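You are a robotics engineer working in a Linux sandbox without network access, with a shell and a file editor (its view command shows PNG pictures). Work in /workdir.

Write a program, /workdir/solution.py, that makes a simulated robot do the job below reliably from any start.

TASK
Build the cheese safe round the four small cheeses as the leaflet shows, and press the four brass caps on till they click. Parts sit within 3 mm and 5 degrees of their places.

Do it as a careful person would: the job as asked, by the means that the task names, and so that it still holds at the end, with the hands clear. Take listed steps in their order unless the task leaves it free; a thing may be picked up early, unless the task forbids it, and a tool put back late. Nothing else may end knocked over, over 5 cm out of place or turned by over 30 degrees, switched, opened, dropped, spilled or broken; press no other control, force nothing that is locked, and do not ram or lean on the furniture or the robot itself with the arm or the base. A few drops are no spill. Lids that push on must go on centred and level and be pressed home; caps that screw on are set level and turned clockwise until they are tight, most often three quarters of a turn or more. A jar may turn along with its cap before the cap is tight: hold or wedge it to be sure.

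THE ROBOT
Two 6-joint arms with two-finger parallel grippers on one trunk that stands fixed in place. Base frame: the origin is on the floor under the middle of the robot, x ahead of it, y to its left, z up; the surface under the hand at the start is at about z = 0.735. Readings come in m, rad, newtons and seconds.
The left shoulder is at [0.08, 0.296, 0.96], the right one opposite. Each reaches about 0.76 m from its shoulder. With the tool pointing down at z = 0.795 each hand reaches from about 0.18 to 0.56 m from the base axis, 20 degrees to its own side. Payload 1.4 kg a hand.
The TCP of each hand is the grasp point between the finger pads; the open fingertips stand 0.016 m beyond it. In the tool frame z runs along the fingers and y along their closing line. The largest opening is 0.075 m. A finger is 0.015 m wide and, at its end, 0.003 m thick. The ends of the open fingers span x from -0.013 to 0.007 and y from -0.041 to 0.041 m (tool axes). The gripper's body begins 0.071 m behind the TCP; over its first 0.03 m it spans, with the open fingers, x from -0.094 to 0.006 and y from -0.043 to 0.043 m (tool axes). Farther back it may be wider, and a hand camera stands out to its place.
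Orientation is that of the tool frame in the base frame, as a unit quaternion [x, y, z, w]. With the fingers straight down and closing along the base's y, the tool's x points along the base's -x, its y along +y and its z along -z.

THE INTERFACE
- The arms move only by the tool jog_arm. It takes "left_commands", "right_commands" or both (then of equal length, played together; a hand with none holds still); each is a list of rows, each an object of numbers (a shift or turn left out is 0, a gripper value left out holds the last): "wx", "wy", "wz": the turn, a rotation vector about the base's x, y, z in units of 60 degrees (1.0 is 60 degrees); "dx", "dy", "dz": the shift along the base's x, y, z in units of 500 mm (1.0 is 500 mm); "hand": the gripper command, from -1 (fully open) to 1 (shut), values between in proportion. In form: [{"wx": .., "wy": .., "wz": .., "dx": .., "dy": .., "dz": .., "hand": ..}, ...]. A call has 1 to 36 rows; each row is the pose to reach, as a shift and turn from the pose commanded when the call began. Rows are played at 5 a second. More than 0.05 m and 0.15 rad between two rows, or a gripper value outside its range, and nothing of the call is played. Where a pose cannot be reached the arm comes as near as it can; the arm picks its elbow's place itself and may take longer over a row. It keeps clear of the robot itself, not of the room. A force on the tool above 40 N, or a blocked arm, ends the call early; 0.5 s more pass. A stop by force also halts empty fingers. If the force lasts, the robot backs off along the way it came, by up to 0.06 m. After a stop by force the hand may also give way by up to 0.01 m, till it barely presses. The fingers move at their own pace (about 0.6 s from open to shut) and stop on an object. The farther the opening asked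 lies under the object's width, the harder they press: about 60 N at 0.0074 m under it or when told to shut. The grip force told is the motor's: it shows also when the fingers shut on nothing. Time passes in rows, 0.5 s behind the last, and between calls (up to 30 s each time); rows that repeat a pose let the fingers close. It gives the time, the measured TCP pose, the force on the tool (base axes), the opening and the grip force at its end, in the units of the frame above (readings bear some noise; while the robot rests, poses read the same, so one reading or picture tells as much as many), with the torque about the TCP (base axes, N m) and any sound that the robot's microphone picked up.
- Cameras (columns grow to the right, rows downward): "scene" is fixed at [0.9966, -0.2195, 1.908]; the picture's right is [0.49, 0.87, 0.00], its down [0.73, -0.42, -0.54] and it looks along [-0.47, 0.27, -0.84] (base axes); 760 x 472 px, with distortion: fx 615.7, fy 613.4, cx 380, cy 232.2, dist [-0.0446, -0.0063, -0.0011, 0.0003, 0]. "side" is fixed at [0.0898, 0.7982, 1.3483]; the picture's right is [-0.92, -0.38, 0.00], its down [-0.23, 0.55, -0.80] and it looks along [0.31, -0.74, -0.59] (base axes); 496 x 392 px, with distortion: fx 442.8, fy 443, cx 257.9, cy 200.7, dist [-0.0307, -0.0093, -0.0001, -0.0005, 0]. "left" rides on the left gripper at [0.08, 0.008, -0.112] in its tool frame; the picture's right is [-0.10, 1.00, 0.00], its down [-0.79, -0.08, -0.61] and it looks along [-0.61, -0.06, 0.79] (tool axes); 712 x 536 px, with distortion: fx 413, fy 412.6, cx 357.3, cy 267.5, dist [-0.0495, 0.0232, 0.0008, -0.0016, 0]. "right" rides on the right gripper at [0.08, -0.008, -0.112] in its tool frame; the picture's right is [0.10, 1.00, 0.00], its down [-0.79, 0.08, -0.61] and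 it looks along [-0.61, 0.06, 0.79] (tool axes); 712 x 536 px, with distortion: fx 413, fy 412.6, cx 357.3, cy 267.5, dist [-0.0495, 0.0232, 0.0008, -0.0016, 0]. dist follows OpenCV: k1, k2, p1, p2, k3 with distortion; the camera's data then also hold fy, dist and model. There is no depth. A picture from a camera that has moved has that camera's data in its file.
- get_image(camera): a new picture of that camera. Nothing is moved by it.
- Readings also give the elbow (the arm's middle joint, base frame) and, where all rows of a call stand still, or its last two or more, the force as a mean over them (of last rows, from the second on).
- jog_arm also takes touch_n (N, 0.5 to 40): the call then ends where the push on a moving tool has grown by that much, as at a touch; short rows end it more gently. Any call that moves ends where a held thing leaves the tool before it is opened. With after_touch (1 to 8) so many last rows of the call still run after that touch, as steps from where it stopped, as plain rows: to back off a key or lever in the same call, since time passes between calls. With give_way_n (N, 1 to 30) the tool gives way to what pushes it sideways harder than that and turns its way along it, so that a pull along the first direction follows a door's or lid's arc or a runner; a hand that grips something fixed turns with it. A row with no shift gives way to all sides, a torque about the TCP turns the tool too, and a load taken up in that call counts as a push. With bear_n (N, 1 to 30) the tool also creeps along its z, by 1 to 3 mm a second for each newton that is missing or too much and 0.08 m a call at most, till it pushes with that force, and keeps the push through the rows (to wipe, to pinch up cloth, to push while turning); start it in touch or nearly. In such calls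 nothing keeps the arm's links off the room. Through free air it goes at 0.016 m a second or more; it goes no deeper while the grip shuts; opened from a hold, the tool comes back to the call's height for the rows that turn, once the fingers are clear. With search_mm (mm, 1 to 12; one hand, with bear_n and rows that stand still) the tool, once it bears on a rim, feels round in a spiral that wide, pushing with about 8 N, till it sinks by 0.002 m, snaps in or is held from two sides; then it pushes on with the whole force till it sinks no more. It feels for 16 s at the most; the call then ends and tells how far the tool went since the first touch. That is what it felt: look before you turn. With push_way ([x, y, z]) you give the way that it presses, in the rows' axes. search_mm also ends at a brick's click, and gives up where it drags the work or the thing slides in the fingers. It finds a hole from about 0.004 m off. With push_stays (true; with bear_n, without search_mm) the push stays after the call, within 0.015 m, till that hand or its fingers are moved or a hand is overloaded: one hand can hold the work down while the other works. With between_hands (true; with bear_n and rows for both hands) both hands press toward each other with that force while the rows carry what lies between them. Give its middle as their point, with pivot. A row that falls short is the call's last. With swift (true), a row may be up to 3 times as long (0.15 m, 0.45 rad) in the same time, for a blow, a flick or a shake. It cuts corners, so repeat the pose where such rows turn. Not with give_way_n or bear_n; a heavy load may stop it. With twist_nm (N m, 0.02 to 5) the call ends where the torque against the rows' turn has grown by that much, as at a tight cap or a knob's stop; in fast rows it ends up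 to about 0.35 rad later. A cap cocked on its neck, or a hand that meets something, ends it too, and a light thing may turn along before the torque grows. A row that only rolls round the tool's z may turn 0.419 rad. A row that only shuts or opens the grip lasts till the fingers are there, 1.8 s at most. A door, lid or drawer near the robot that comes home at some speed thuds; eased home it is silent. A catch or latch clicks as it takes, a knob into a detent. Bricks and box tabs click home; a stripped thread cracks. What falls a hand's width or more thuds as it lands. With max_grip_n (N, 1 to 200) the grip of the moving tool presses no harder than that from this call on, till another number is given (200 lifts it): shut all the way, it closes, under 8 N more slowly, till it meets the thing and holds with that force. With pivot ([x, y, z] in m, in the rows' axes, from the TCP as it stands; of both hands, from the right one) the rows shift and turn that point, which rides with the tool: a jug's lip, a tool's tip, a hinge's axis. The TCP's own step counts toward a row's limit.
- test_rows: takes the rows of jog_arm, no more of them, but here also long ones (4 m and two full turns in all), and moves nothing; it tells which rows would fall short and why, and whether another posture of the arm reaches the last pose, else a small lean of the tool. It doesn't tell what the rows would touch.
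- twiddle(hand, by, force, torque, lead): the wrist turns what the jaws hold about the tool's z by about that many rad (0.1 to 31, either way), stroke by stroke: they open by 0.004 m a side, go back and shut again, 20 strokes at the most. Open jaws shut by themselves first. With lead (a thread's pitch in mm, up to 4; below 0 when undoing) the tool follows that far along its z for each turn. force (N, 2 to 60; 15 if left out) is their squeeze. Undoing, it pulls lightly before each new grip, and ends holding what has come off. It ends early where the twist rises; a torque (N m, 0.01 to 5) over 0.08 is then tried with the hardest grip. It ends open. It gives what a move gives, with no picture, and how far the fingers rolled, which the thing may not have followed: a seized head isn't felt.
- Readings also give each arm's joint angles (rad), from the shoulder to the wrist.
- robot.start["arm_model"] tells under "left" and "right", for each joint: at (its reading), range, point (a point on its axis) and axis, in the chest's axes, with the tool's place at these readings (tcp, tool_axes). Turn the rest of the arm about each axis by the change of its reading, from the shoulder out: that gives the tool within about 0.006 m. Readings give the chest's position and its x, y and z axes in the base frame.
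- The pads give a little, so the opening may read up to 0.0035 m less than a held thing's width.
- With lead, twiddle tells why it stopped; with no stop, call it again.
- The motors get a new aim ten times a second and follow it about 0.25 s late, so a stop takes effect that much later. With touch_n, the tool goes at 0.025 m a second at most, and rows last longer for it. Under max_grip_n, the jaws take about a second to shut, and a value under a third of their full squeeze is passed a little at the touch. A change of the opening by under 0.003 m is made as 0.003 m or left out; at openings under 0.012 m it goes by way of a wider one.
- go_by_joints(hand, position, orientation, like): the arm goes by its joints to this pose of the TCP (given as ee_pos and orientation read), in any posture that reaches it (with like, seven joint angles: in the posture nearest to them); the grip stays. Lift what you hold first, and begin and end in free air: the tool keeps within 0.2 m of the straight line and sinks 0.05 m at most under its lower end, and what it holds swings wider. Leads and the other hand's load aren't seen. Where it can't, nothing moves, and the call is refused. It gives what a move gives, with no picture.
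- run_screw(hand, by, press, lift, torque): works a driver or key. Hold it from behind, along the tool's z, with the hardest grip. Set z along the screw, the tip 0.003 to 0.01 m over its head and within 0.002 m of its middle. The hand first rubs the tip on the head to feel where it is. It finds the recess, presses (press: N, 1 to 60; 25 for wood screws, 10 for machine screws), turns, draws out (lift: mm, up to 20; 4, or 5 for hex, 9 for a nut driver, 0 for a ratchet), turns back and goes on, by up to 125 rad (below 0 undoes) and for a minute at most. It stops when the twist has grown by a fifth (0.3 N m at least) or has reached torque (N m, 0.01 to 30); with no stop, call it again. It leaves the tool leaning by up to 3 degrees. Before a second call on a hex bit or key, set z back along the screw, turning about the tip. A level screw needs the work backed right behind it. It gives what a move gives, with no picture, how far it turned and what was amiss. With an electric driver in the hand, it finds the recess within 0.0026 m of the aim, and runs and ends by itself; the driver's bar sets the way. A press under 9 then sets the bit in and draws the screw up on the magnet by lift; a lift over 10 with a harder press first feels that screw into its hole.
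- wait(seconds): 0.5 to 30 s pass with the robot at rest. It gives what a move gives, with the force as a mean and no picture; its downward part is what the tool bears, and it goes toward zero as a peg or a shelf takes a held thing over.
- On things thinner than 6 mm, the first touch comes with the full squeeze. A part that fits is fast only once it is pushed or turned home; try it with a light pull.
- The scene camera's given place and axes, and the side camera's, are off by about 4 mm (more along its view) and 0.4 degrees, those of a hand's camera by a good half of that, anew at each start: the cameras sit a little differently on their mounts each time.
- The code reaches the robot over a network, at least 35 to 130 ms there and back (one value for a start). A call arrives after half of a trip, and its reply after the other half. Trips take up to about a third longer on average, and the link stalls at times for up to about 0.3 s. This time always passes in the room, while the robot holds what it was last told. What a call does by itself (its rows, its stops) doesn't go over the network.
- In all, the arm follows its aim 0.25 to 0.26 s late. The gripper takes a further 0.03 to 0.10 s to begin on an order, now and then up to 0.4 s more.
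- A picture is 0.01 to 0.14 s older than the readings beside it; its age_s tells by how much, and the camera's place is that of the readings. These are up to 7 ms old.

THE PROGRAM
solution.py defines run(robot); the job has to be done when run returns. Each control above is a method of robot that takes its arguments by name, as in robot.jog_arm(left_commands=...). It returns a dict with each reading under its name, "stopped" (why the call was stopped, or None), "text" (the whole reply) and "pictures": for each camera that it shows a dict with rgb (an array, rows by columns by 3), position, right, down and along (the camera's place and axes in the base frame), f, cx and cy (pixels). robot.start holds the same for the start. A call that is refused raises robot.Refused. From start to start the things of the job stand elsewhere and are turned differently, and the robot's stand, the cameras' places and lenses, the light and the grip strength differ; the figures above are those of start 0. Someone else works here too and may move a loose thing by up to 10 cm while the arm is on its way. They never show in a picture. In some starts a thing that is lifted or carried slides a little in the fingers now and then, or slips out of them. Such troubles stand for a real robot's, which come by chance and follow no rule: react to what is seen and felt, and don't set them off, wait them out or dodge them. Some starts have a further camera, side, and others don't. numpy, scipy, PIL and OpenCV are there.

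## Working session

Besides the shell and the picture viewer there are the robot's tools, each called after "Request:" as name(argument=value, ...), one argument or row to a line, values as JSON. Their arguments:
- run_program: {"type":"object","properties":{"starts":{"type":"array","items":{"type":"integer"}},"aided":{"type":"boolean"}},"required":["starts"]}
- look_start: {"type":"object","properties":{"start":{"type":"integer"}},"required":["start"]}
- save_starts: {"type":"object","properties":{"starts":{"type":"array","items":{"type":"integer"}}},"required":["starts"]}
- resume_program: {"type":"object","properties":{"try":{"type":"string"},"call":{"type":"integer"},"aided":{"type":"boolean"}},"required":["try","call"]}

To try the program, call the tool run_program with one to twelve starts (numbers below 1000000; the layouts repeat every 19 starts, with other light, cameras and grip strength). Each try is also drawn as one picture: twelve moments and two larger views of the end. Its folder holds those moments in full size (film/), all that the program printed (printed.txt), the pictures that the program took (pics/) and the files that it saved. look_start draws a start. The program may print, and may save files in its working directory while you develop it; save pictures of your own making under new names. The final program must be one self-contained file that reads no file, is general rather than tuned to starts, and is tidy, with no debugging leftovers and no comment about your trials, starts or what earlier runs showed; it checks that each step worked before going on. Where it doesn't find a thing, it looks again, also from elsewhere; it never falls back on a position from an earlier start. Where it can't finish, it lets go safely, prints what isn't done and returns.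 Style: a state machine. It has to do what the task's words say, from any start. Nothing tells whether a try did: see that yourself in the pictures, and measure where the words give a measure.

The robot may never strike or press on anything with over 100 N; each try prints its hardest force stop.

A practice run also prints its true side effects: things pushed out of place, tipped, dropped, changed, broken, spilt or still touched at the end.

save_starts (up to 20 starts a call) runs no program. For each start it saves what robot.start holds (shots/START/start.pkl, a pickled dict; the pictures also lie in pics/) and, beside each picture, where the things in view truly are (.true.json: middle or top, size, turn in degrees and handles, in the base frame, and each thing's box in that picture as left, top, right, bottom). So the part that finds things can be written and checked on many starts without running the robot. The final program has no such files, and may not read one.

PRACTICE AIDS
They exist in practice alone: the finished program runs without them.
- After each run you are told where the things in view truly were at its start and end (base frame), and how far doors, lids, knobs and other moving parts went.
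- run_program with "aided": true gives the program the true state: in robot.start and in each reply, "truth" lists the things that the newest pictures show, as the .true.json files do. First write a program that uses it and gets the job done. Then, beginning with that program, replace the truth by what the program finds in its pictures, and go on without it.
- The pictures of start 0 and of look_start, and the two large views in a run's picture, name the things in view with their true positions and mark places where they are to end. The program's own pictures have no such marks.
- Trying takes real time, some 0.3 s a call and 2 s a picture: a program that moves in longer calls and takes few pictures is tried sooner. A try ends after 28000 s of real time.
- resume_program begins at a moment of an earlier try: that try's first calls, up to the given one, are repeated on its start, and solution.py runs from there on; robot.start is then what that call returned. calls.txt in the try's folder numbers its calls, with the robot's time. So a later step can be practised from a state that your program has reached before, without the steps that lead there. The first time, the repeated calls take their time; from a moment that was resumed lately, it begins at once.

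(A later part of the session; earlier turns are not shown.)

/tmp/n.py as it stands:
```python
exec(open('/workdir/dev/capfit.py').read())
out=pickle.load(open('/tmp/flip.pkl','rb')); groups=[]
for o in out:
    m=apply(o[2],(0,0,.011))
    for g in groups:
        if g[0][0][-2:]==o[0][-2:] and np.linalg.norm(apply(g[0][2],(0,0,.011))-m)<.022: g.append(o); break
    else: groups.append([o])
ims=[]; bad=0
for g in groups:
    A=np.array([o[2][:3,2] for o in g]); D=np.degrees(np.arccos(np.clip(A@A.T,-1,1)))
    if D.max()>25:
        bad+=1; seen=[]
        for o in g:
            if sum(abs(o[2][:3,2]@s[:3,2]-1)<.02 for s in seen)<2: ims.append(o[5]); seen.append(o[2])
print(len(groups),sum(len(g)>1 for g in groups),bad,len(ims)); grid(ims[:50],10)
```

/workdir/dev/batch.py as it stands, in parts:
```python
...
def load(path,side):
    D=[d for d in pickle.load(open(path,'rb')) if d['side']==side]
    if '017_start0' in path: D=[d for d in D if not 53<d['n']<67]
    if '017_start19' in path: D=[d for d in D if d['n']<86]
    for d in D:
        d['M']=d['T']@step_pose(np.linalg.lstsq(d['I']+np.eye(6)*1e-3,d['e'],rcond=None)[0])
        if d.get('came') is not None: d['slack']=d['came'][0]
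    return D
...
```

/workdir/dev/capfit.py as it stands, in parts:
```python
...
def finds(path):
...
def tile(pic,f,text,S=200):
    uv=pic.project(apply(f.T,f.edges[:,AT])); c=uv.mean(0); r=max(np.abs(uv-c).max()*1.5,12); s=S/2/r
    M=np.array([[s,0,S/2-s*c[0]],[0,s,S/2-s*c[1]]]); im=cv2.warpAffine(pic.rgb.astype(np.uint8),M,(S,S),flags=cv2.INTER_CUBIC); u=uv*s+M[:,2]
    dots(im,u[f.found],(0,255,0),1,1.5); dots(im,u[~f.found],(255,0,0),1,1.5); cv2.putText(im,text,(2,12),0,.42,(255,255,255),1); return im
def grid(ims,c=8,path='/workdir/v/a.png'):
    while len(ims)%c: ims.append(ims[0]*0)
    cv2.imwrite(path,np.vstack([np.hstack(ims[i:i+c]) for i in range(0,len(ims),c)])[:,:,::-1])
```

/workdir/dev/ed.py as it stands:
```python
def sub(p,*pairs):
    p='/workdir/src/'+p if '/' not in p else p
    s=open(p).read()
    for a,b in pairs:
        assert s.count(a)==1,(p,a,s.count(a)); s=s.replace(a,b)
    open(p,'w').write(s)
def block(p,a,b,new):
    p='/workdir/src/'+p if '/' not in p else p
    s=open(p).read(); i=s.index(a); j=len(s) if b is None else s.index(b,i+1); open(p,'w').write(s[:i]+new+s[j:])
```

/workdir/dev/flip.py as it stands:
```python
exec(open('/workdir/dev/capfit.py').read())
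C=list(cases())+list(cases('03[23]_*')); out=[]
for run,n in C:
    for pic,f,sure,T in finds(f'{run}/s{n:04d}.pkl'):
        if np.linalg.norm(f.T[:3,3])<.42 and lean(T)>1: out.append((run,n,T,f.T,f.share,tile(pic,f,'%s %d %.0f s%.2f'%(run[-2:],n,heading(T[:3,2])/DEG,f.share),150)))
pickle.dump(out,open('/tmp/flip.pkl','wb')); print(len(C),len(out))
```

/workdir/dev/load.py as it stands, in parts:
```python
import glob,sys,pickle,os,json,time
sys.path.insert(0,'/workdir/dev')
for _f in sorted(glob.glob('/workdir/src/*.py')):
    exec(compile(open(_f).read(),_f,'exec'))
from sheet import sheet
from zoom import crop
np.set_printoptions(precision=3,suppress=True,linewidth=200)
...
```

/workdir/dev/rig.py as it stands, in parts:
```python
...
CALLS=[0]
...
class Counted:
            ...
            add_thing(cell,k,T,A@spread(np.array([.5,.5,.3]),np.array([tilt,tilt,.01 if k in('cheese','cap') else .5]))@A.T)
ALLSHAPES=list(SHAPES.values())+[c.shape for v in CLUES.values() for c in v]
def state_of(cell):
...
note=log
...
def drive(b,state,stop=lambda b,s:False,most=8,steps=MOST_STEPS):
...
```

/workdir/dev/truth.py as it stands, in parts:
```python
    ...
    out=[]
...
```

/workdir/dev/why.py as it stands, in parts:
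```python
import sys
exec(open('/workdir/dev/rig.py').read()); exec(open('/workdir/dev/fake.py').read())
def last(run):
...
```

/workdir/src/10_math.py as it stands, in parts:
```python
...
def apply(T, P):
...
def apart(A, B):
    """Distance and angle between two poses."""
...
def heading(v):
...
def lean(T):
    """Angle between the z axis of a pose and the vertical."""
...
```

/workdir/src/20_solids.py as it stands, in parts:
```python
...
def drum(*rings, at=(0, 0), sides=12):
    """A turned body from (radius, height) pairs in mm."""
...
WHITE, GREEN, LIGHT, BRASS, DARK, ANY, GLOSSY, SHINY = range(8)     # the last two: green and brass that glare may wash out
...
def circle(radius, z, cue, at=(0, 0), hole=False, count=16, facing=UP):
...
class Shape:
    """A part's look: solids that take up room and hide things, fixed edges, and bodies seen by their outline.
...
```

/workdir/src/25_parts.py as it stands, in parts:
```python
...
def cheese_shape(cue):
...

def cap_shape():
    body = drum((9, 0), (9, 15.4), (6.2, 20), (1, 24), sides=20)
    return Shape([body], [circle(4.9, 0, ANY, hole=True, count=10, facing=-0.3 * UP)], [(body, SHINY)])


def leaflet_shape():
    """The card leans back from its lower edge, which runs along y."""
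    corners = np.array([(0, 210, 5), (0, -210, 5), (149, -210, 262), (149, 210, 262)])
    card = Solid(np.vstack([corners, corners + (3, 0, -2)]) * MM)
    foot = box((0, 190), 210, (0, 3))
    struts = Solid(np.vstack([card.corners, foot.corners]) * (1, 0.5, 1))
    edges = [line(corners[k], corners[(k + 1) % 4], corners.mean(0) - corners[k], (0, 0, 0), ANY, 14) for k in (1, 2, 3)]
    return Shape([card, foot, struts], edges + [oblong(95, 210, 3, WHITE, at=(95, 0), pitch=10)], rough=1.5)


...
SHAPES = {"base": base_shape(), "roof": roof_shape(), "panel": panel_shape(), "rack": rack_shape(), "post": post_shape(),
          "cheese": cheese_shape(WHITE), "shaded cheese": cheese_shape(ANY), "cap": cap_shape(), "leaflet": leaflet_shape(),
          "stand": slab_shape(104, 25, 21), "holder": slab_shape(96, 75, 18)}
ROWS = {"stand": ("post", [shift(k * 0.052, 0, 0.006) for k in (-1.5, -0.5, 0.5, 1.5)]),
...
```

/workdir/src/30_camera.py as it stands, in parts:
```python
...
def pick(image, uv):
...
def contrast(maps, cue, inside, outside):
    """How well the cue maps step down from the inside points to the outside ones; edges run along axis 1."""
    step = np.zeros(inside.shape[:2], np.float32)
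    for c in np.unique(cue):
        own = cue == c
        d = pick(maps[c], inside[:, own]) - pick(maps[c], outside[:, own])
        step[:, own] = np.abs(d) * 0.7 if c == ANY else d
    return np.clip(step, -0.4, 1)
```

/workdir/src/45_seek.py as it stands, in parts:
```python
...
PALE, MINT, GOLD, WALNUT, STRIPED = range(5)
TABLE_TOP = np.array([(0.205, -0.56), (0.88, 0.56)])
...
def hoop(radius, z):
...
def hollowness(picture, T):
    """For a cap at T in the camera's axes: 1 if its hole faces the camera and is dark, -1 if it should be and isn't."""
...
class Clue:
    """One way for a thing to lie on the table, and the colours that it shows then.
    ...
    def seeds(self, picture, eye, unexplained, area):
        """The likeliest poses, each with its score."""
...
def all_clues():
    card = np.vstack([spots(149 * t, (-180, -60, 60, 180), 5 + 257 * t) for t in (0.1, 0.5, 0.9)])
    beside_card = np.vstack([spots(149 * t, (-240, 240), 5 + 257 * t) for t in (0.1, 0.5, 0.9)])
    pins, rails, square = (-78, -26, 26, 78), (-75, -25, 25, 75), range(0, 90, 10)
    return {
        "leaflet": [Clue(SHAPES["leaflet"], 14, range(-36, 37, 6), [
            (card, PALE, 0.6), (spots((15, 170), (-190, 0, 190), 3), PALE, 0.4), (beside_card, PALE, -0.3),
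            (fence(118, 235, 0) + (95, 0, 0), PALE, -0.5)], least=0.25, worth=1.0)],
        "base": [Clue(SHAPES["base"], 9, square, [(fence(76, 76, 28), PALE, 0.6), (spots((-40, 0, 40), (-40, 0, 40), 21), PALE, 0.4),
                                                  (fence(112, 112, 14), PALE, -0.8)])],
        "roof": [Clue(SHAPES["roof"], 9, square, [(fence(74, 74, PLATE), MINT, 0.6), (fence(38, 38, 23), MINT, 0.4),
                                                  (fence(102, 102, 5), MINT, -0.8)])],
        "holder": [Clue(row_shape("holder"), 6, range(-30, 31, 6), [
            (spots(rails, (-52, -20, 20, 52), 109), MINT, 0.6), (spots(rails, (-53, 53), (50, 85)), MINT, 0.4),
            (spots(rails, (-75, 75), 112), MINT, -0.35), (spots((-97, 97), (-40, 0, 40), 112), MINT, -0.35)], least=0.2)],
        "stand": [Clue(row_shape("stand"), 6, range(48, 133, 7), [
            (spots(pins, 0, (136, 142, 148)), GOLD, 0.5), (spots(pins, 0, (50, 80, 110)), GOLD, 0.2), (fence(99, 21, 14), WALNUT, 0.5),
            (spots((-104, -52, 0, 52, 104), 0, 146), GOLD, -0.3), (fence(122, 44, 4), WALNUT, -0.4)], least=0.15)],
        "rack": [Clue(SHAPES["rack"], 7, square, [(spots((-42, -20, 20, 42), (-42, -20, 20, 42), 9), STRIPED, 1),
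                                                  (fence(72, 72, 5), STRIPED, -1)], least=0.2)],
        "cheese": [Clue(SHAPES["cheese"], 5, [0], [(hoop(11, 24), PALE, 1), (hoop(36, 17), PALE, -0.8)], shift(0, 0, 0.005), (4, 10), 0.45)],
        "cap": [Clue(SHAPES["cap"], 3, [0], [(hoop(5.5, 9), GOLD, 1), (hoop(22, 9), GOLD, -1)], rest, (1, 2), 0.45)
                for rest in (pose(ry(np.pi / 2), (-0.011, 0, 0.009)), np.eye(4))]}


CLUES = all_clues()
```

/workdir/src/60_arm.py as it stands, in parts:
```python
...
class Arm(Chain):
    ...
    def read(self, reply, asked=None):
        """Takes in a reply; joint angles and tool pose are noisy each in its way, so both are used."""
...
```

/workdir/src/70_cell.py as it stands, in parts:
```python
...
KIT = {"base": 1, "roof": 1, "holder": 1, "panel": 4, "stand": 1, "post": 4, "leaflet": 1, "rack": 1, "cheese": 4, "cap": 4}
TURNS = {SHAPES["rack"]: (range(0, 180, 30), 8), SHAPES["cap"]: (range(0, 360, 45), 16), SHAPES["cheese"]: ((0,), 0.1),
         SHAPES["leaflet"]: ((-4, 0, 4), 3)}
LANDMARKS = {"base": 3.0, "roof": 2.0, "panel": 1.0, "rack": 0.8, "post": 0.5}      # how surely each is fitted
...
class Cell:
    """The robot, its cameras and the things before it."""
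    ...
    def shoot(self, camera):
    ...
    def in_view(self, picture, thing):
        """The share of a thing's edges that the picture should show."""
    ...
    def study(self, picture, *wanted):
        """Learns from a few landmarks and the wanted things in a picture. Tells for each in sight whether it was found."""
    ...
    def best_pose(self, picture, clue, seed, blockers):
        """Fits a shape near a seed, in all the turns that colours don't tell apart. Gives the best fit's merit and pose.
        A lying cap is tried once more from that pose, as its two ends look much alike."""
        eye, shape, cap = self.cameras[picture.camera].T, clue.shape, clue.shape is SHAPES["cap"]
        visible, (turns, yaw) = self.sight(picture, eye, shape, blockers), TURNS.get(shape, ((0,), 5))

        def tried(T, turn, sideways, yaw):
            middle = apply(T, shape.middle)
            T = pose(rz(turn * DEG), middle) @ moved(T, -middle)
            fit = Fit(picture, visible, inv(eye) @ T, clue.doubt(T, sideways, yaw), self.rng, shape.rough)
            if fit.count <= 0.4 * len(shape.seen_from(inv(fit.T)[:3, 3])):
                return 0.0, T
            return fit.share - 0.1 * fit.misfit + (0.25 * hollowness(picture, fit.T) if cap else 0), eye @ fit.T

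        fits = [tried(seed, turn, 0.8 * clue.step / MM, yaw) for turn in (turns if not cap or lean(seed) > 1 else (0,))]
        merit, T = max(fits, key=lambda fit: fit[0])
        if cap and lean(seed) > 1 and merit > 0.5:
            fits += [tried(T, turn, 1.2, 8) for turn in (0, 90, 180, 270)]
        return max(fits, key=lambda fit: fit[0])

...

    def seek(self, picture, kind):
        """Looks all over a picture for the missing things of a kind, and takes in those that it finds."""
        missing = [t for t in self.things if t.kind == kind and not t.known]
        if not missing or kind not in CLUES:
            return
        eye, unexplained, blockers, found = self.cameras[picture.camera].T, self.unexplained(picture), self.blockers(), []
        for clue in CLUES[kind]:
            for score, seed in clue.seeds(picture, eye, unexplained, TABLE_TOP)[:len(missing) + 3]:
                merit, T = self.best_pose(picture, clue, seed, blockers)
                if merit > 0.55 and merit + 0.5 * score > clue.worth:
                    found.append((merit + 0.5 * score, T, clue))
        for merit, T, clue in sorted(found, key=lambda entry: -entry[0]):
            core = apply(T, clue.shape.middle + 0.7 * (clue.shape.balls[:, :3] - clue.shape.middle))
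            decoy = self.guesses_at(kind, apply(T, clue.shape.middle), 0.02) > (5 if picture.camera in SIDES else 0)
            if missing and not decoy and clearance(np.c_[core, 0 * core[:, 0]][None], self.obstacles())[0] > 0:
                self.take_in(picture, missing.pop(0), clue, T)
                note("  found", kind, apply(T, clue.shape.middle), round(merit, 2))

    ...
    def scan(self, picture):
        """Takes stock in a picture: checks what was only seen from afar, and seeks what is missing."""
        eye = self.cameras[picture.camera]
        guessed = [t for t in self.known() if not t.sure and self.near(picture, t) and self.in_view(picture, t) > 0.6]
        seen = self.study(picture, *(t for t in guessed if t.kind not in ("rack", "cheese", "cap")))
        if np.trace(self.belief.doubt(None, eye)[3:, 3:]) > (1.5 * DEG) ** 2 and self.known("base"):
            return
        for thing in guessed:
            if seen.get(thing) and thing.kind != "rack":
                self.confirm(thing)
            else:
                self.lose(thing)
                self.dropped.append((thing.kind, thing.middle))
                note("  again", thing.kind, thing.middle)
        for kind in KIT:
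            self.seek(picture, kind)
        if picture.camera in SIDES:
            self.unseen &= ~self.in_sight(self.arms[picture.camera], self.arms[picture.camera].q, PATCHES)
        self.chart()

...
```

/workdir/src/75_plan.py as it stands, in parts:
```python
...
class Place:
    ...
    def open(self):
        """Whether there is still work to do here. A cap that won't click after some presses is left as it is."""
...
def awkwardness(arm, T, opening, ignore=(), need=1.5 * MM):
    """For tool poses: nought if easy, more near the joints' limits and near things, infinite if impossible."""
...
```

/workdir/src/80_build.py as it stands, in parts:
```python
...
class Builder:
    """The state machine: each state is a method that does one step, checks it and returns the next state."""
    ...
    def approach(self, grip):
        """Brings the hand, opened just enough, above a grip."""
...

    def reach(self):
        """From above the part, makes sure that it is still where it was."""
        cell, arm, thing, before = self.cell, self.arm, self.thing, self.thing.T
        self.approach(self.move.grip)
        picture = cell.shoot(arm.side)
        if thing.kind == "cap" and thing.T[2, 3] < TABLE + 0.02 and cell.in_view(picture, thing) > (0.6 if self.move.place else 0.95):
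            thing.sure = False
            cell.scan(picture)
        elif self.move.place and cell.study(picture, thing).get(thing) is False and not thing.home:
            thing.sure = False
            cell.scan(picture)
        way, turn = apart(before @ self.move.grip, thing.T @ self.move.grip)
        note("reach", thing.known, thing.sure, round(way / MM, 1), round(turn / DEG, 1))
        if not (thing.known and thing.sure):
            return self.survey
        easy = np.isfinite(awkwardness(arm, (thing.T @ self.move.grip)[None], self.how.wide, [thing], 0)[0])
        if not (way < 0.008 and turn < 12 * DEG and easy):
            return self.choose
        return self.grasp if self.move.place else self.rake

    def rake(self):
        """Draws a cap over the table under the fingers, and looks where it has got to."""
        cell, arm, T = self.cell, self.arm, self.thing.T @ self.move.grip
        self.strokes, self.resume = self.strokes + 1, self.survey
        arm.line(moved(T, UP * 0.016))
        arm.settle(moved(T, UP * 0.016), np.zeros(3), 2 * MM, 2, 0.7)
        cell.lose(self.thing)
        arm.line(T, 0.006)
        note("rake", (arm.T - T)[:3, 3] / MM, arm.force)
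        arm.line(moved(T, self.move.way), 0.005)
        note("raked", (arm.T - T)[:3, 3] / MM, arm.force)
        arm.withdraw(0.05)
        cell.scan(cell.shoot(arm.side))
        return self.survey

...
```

View /workdir/v/a.png

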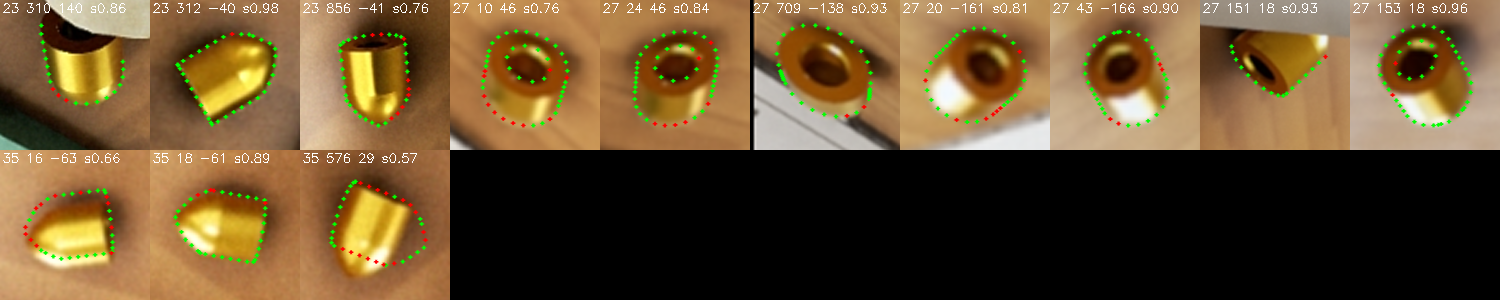

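Request:
resume_program(
  try="026_start27",
  call=147,
  aided=true,
)

```text
start 27: the program ran to its end; ended at 476 s after 41 calls; force stops 0; side effects: none; picture: runs/034_start27/film.png
truly, at the start (base frame, m): marble base middle [0.497, 0.056, 0.749], turned 94.0 degrees; grooved post middle [0.568, 0.346, 0.815], turned -91.0 degrees; grooved post middle [0.567, 0.294, 0.815], turned -91.0 degrees; grooved post middle [0.565, 0.242, 0.815], turned -91.0 degrees; grooved post middle [0.564, 0.19, 0.815], turned -91.0 degrees; slatted rack middle [0.592, -0.167, 0.759], turned -100.0 degrees; small round cheese middle [0.343, 0.164, 0.756], turned -96.0 degrees; small round cheese middle [0.335, 0.094, 0.756], turned -26.0 degrees; small round cheese middle [0.363, 0.021, 0.753], turned -117.0 degrees; small round cheese middle [0.303, -0.076, 0.753], turned 149.0 degrees; mesh panel middle [0.314, 0.289, 0.794], turned -89.0 degrees; mesh panel middle [0.364, 0.29, 0.794], turned -89.0 degrees; mesh panel middle [0.414, 0.291, 0.794], turned -89.0 degrees; mesh panel middle [0.464, 0.292, 0.794], turned -89.0 degrees; green roof middle [0.399, -0.273, 0.759], turned -10.0 degrees; brass acorn cap middle [0.663, -0.016, 0.744], turned 51.0 degrees
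truly, at the end (base frame, m): marble base middle [0.497, 0.056, 0.749], turned 94.0 degrees; grooved post middle [0.568, 0.346, 0.815], turned -91.0 degrees; grooved post middle [0.567, 0.294, 0.815], turned -91.0 degrees; grooved post middle [0.565, 0.242, 0.815], turned -91.0 degrees; grooved post middle [0.564, 0.19, 0.815], turned -91.0 degrees; slatted rack middle [0.592, -0.167, 0.759], turned -100.0 degrees; small round cheese middle [0.343, 0.164, 0.756], turned -96.0 degrees; small round cheese middle [0.335, 0.094, 0.756], turned -26.0 degrees; small round cheese middle [0.363, 0.021, 0.753], turned -117.0 degrees; small round cheese middle [0.303, -0.076, 0.753], turned 149.0 degrees; mesh panel middle [0.314, 0.289, 0.794], turned -89.0 degrees; mesh panel middle [0.364, 0.29, 0.794], turned -89.0 degrees; mesh panel middle [0.414, 0.291, 0.794], turned -89.0 degrees; mesh panel middle [0.464, 0.292, 0.794], turned -89.0 degrees; green roof middle [0.399, -0.273, 0.759], turned -10.0 degrees; brass acorn cap middle [0.663, -0.016, 0.744], turned 51.0 degrees
Not done: 1 x rack, 4 x cheese, 4 x post, 4 x panel, 1 x roof, 4 x cap
[147] == choose
[147] cap [ 0.76 -0.18  0.74] -167.84829433426626
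[147] move cap right 3.4 [ 0.78 -0.17  0.74] NoneType tilt 60 STROKE [-45.  -0.   0.] bank 59.99999999999956
[147] == reach
[151] reach True True 0.0 0.0
[151] == rake
[154] rake [ 2.09 -0.52  7.8 ] [-3.9  -0.33  1.97]
[155] raked [-39.69  -1.99   8.28] [ 4.12  0.32 -0.89]
[157]   found cap [ 0.74 -0.18  0.74] 1.49
[157] == survey
[159]   again cap [ 0.74 -0.18  0.74]
[159]   found cap [ 0.73 -0.18  0.74] 1.52
[159] == survey
[159] == choose
[159] cap [ 0.73 -0.18  0.74] 20.82685837065966
[159] move cap right 4.9 [ 0.72 -0.18  0.74] Station tilt 51 51 [ 0.41 -0.16  0.74] [-10.74  -0.01   2.  ] 0.001
[159] == reach
[162]   again cap [ 0.73 -0.18  0.74]
[162] reach False False 0.0 0.0
[162] == survey
[164]   found cap [ 0.74 -0.18  0.74] 1.29
[164] == survey
[164] == choose
[164] cap [ 0.74 -0.18  0.74] 18.81299802572788
[164] move cap right 5.2 [ 0.73 -0.18  0.74] Station tilt 52 51 [ 0.41 -0.16  0.74] [-10.74  -1.23   2.11] 0.001
[164] == reach
[167]   again cap [ 0.74 -0.18  0.74]
[167] reach False False 0.0 0.0
[167] == survey
[169]   found cap [ 0.74 -0.18  0.74] 1.29
[169] == survey
[169] == choose
[169] cap [ 0.74 -0.18  0.74] 21.553742184191094
[169] move cap right 4.8 [ 0.72 -0.18  0.74] Station tilt 52 51 [ 0.41 -0.16  0.74] [-10.74  -0.01   2.  ] 0.001
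[169] == reach
[172]   again cap [ 0.74 -0.18  0.74]
[172] reach False False 0.0 0.0
[172] == survey
[174] == survey
[176]   found cap [ 0.74 -0.18  0.74] 1.25
[176] == survey
[176] == choose
[176] cap [ 0.74 -0.18  0.74] 23.104866904283742
[176] move cap right 4.7 [ 0.72 -0.18  0.74] Station tilt 52 51 [ 0.41 -0.16  0.74] [-10.74  -0.01   2.  ] 0.001
[176] == reach
[179]   again cap [ 0.74 -0.18  0.74]
[179] reach False False 0.0 0.0
[179] == survey
[181]   found cap [ 0.74 -0.18  0.74] 1.29
[181] == survey
[181] == choose
[181] cap [ 0.74 -0.18  0.74] 20.34034902478047
[181] move cap right 5.1 [ 0.73 -0.18  0.74] Station tilt 52 50 [ 0.41 -0.14  0.74] [-7.22 -1.2   2.21] 0.001
[181] == reach
[184]   again cap [ 0.74 -0.18  0.74]
[184] reach False False 0.0 0.0
[184] == survey
[186] == end
```

```bash
cd /workdir && export OMP_NUM_THREADS=1; cat > /tmp/h.py <<'E'
exec(open('/workdir/dev/capfit.py').read())
ims=[]
for path,m in (('034_start27/s0162.pkl',(.735,-.18,.744)),('026_start27/s0709.pkl',(.663,-.016,.744)),('026_start27/s0043.pkl',(.765,-.178,.744)),('026_start27/s0020.pkl',(.765,-.178,.744))):
    _bp=Cell.best_pose; _F=Fit; got=[]; row=[]
    class Fit(_F):
        def __init__(s,pic,*a):
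            super().__init__(pic,*a)
            if got==[1] and s.count: row.append(tile(pic,s,'%.0f s%.2f m%.2f h%.1f'%(heading((EYE@s.T)[:3,2])/DEG,s.share,s.misfit,hollowness(pic,s.T)),128))
    def bp(cell,picture,clue,seed,blockers):
        global EYE
        EYE=cell.cameras[picture.camera].T
        if clue.shape is SHAPES['cap']: print(path,apply(seed,clue.shape.middle),lean(seed)>1)
        if clue.shape is SHAPES['cap'] and lean(seed)>1 and np.linalg.norm(apply(seed,clue.shape.middle)-m)<.03 and not got: got.append(1)
        r=_bp(cell,picture,clue,seed,blockers)
        if got: got.append(2)
        return r
    Cell.best_pose=bp; finds('/workdir/runs/'+path); Cell.best_pose=_bp; Fit=_F
    ims+=(row+[np.zeros((128,128,3),np.uint8)]*12)[:12]
grid(ims,12); A=cv2.imread('v/a.png'); B=np.hstack([cv2.resize(cv2.imread('runs/034_start27/l%04d.jpg'%n),(768,578)) for n in (162,164)]); cv2.imwrite('v/a.png',np.vstack([A,B]))
E
python3 /tmp/h.py
```

```text
026_start27/s0709.pkl [ 0.44 -0.08  0.74] True
026_start27/s0709.pkl [ 0.44 -0.07  0.74] True
026_start27/s0709.pkl [ 0.64 -0.03  0.74] True
026_start27/s0709.pkl [ 0.43 -0.07  0.74] True
026_start27/s0709.pkl [ 0.44 -0.08  0.75] False
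026_start27/s0709.pkl [ 0.44 -0.07  0.75] False
026_start27/s0709.pkl [ 0.64 -0.03  0.75] False
026_start27/s0709.pkl [ 0.43 -0.07  0.75] False
026_start27/s0043.pkl [ 0.76 -0.18  0.74] True
026_start27/s0043.pkl [ 0.76 -0.18  0.75] False
026_start27/s0020.pkl [ 0.44 -0.07  0.74] True
026_start27/s0020.pkl [ 0.76 -0.18  0.74] True
026_start27/s0020.pkl [ 0.44 -0.09  0.74] True
026_start27/s0020.pkl [ 0.44 -0.07  0.75] False
026_start27/s0020.pkl [ 0.76 -0.18  0.75] False
026_start27/s0020.pkl [ 0.44 -0.09  0.75] False
```

View /workdir/v/a.png

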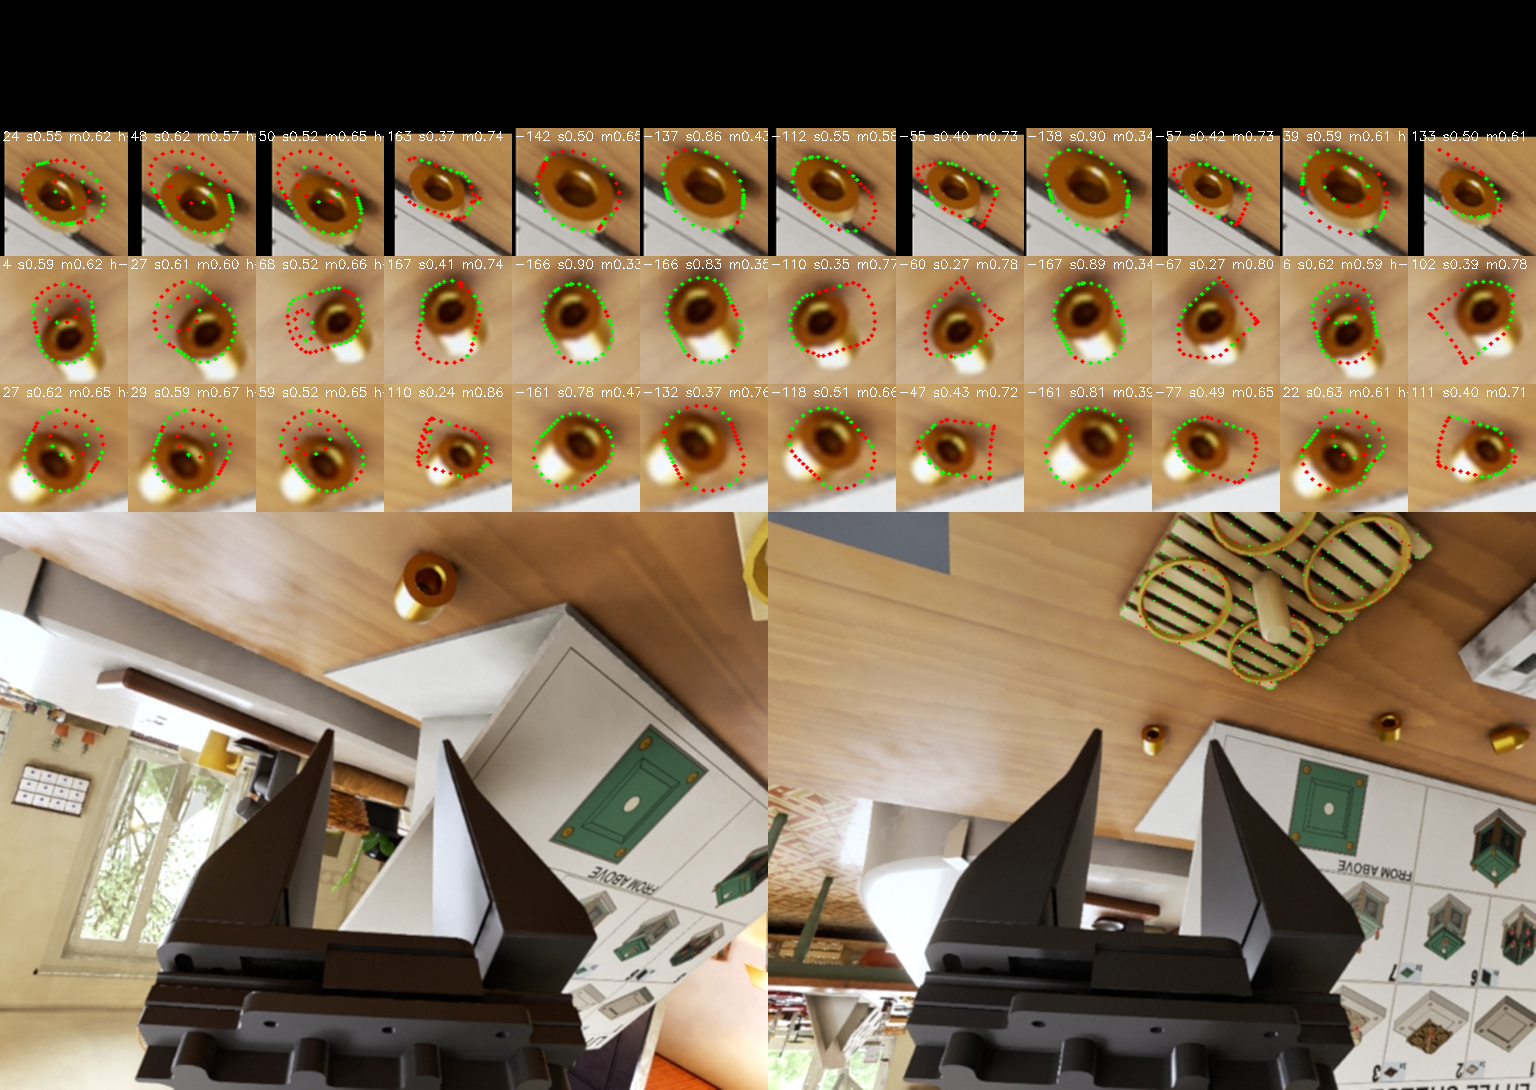

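```bash
cd /workdir && export OMP_NUM_THREADS=1; cat > /tmp/e.py <<'E'
exec(open('/workdir/dev/ed.py').read())
block('25_parts.py','def cap_shape():','def leaflet_shape','''def cap_shape(hole):
    body = drum((9, 0), (9, 15.4), (6.2, 20), (1, 24), sides=20)
    return Shape([body], [circle(4.9, 0, ANY, hole=True, count=10, facing=-0.3 * UP)] * hole, [(body, SHINY)])


''')
sub('25_parts.py',('''"shaded cheese": cheese_shape(ANY), "cap": cap_shape(), "leaflet": leaflet_shape(),
          "stand"''','''"shaded cheese": cheese_shape(ANY), "cap": cap_shape(True), "bare cap": cap_shape(False),
          "leaflet": leaflet_shape(), "stand"'''))
sub('45_seek.py',('''"cap": [Clue(SHAPES["cap"], 3, [0], [(hoop(5.5, 9), GOLD, 1), (hoop(22, 9), GOLD, -1)], rest, (1, 2), 0.45)''','''"cap": [Clue(SHAPES["bare cap"], 3, [0], [(hoop(5.5, 9), GOLD, 1), (hoop(22, 9), GOLD, -1)], rest, (1, 2), 0.45, 0.75)'''))
sub('70_cell.py',('SHAPES["cap"]: (range(0, 360, 45), 16), SHAPES["cheese"]: ((0,), 0.1),\n         ','SHAPES["bare cap"]: (range(0, 360, 45), 16),\n         SHAPES["cheese"]: ((0,), 0.1), '),
('clue.shape is SHAPES["cap"]','clue.shape is SHAPES["bare cap"]'),
('''    def seek(self, picture, kind):
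        """Looks all over a picture for the missing things of a kind, and takes in those that it finds."""''','''    def seek(self, picture, kind, former):
        """Looks all over a picture, and at some former poses, for the missing things of a kind. Takes in those that it finds."""'''),
('''            for score, seed in clue.seeds(picture, eye, unexplained, TABLE_TOP)[:len(missing) + 3]:
''','''            seeds = clue.seeds(picture, eye, unexplained, TABLE_TOP)[:len(missing) + 3]
            for score, seed in seeds + [(0.0, T) for T in former if abs(lean(T) - lean(clue.rest)) < 0.3]:
'''),
('''        for kind in KIT:
            self.seek(picture, kind)
''','''        former = [t.T for t in guessed if t.kind == "cap"]
        for kind in KIT:
            self.seek(picture, kind, former if kind == "cap" else [])
'''))
block('80_build.py','    def reach(self):','    def rake(self):','''    def reach(self):
        """From above the part, makes sure that it is still where it was. Every third try trusts the other views."""
        cell, arm, thing, before = self.cell, self.arm, self.thing, self.thing.T
        self.approach(self.move.grip)
        picture = cell.shoot(arm.side)
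        if thing.kind == "cap" and thing.T[2, 3] < TABLE + 0.02:
            doubted = cell.in_view(picture, thing) > (0.6 if self.move.place else 0.95)
        else:
            doubted = cell.study(picture, thing).get(thing) is False and not thing.home
        if doubted and self.retries % 3 < 2:
            thing.sure = False
            cell.scan(picture)
        way, turn = apart(before @ self.move.grip, thing.T @ self.move.grip)
        note("reach", thing.known, thing.sure, round(way / MM, 1), round(turn / DEG, 1))
        easy = np.isfinite(awkwardness(arm, (thing.T @ self.move.grip)[None], self.how.wide, [thing], 0)[0])
        if thing.known and thing.sure and way < 0.008 and turn < 12 * DEG and easy:
            return self.grasp if self.move.place else self.rake
        self.retries += 1
        return self.survey

''')
sub('dev/rig.py',("ALLSHAPES=list(SHAPES.values())+[c.shape for v in CLUES.values() for c in v]","ALLSHAPES=[v for k,v in SHAPES.items() if k!='bare cap']+[c.shape for v in CLUES.values() for c in v]"))
E
python3 /tmp/e.py; timeout 560 python3 dev/flip.py; python3 /tmp/n.py; python3 - <<'E'
exec(open('/workdir/dev/capfit.py').read())
for n in (162,167,172):
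    for pic,f,sure,T in finds('/workdir/runs/034_start27/s%04d.pkl'%n): print(n,f.share,sure,apply(T,(0,0,.012)),heading(T[:3,2])/DEG)
E
```

```text
120 190
60 46 4 12
162 0.7823939009832023 True [ 0.74 -0.18  0.74] 22.50200713665089
167 0.682140179272237 False [ 0.74 -0.18  0.74] 16.0497930023259
172 0.8979360108412635 True [ 0.74 -0.18  0.74] 22.396588957564738
```

View /workdir/v/a.png

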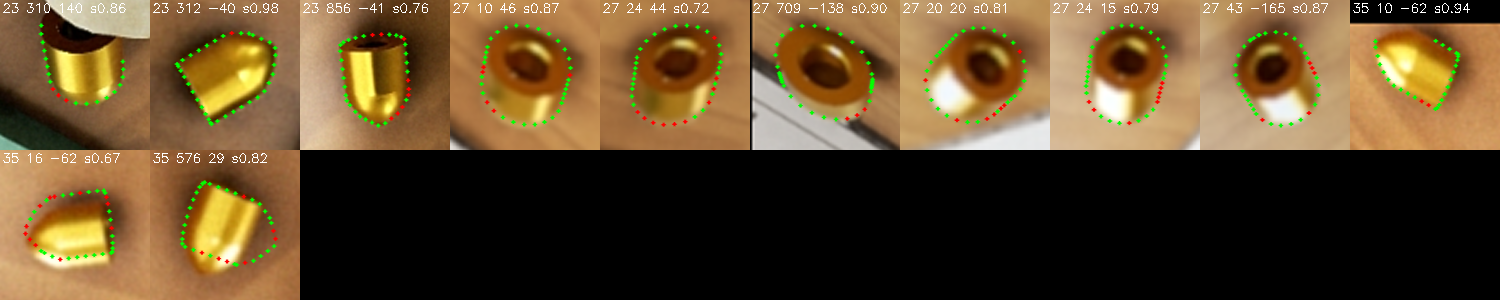

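```bash
cd /workdir && export OMP_NUM_THREADS=1; grep -n "SHINY" src/20_solids.py; cp /tmp/flip.pkl /tmp/flip0.pkl; cat > /tmp/e.py <<'E'
exec(open('/workdir/dev/ed.py').read())
sub('30_camera.py',('''        step[:, own] = np.abs(d) * 0.7 if c == ANY else d
''','''        if c == SHINY:
            d = np.maximum(d, 0.6 * (pick(maps[LIGHT], inside[:, own]) - pick(maps[LIGHT], outside[:, own])))
        step[:, own] = np.abs(d) * 0.7 if c == ANY else d
'''))
E
python3 /tmp/e.py; timeout 560 python3 dev/flip.py; python3 /tmp/n.py; python3 - <<'E'
import pickle,numpy as np
for f in ('/tmp/flip0.pkl','/tmp/flip.pkl'): print(np.percentile([o[4] for o in pickle.load(open(f,'rb'))],(2,5,10,25,50)))
E
```

```text
42:WHITE, GREEN, LIGHT, BRASS, DARK, ANY, GLOSSY, SHINY = range(8)     # the last two: green and brass that glare may wash out
120 191
62 46 3 9
[0.70420239 0.74051734 0.77270525 0.86560138 0.92407676]
[0.71335463 0.75726481 0.79415625 0.86600402 0.9242859 ]
```

View /workdir/v/a.png

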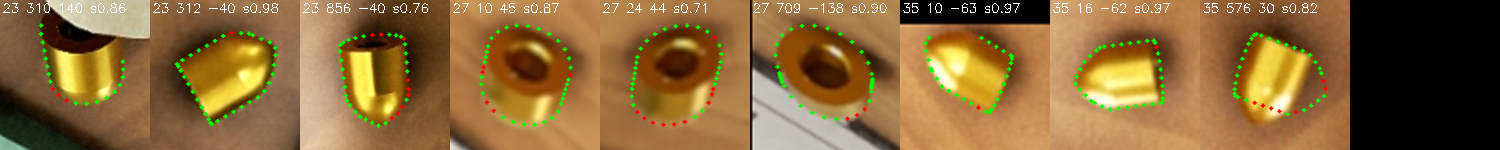

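```bash
cd /workdir && export OMP_NUM_THREADS=1; cat > solution.py <<'E'
exec(open('/workdir/dev/rig.py').read())
def run(robot):
    t0=time.process_time(); cell=Cell(Counted(robot)); b=Builder(cell); drive(b,b.begin,most=14); print(CALLS[0],'calls',round(time.process_time()-t0),'s cpu')
E
cp solution.py dev/batch.py; (timeout 500 python3 dev/t.py 9 > /tmp/t17.txt 2>&1 & timeout 500 python3 dev/t.py 3 > /tmp/t8.txt 2>&1; wait); tail -n 8 /tmp/t17.txt /tmp/t8.txt | cut -c1-170; df -h /workdir | tail -1; du -sh runs; nohup sh -c 'while true; do echo $(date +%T) $(free -m | sed -n 2p | awk "{print \$3,\$7}") $(ps -eo rss,args | grep robot_link | grep -v grep | awk "{printf \"%d \", \$1/1024}"); sleep 60; done' > /tmp/mem.txt 2>&1 &
```

```text
==> /tmp/t17.txt <==
[601] move cap right 3.2 [ 0.76 -0.15  0.74] NoneType tilt 56 STROKE [-45.  -0.   0.] bank 56.00000000000001
[611] move cap right 3.8 [ 0.76 -0.15  0.74] NoneType tilt 60 STROKE [-43.47 -11.65   0.  ] bank 48.59037789072914
[621] move cap right 4.1 [ 0.65 -0.2   0.74] Station tilt 35 35 [ 0.39 -0.07  0.74] [-8.67 -5.16 12.  ] 0.001
[638] move cap right 1.6 [ 0.39 -0.07  0.74] Place tilt 10 80 [0.42 0.19 0.89] [-8.86  0.   10.56] 0.005
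[684] HEARD snap
[726] == end
Not done: 1 x cap
150.6044111251831 4480 [728]

==> /tmp/t8.txt <==
[569] move cap right 2.1 [ 0.35 -0.13  0.74] Place tilt 16 80 [ 0.41 -0.02  0.89] [-12.04  -1.84  10.56] 0.005
[611] HEARD snap
[614] move cap right 2.7 [ 0.57 -0.25  0.74] Station tilt 15 15 [ 0.39 -0.18  0.74] [-9.07  0.    6.67] 0.001
[632] move cap right 1.6 [ 0.39 -0.18  0.74] Place tilt 10 80 [ 0.55 -0.02  0.89] [-8.86  0.   10.56] 0.005
[672] HEARD snap
[675] == end
The cheese safe is built.
91.42340350151062 4122 [677]
/dev/vda        252G   13G   69G  16% /
11G	runs
```

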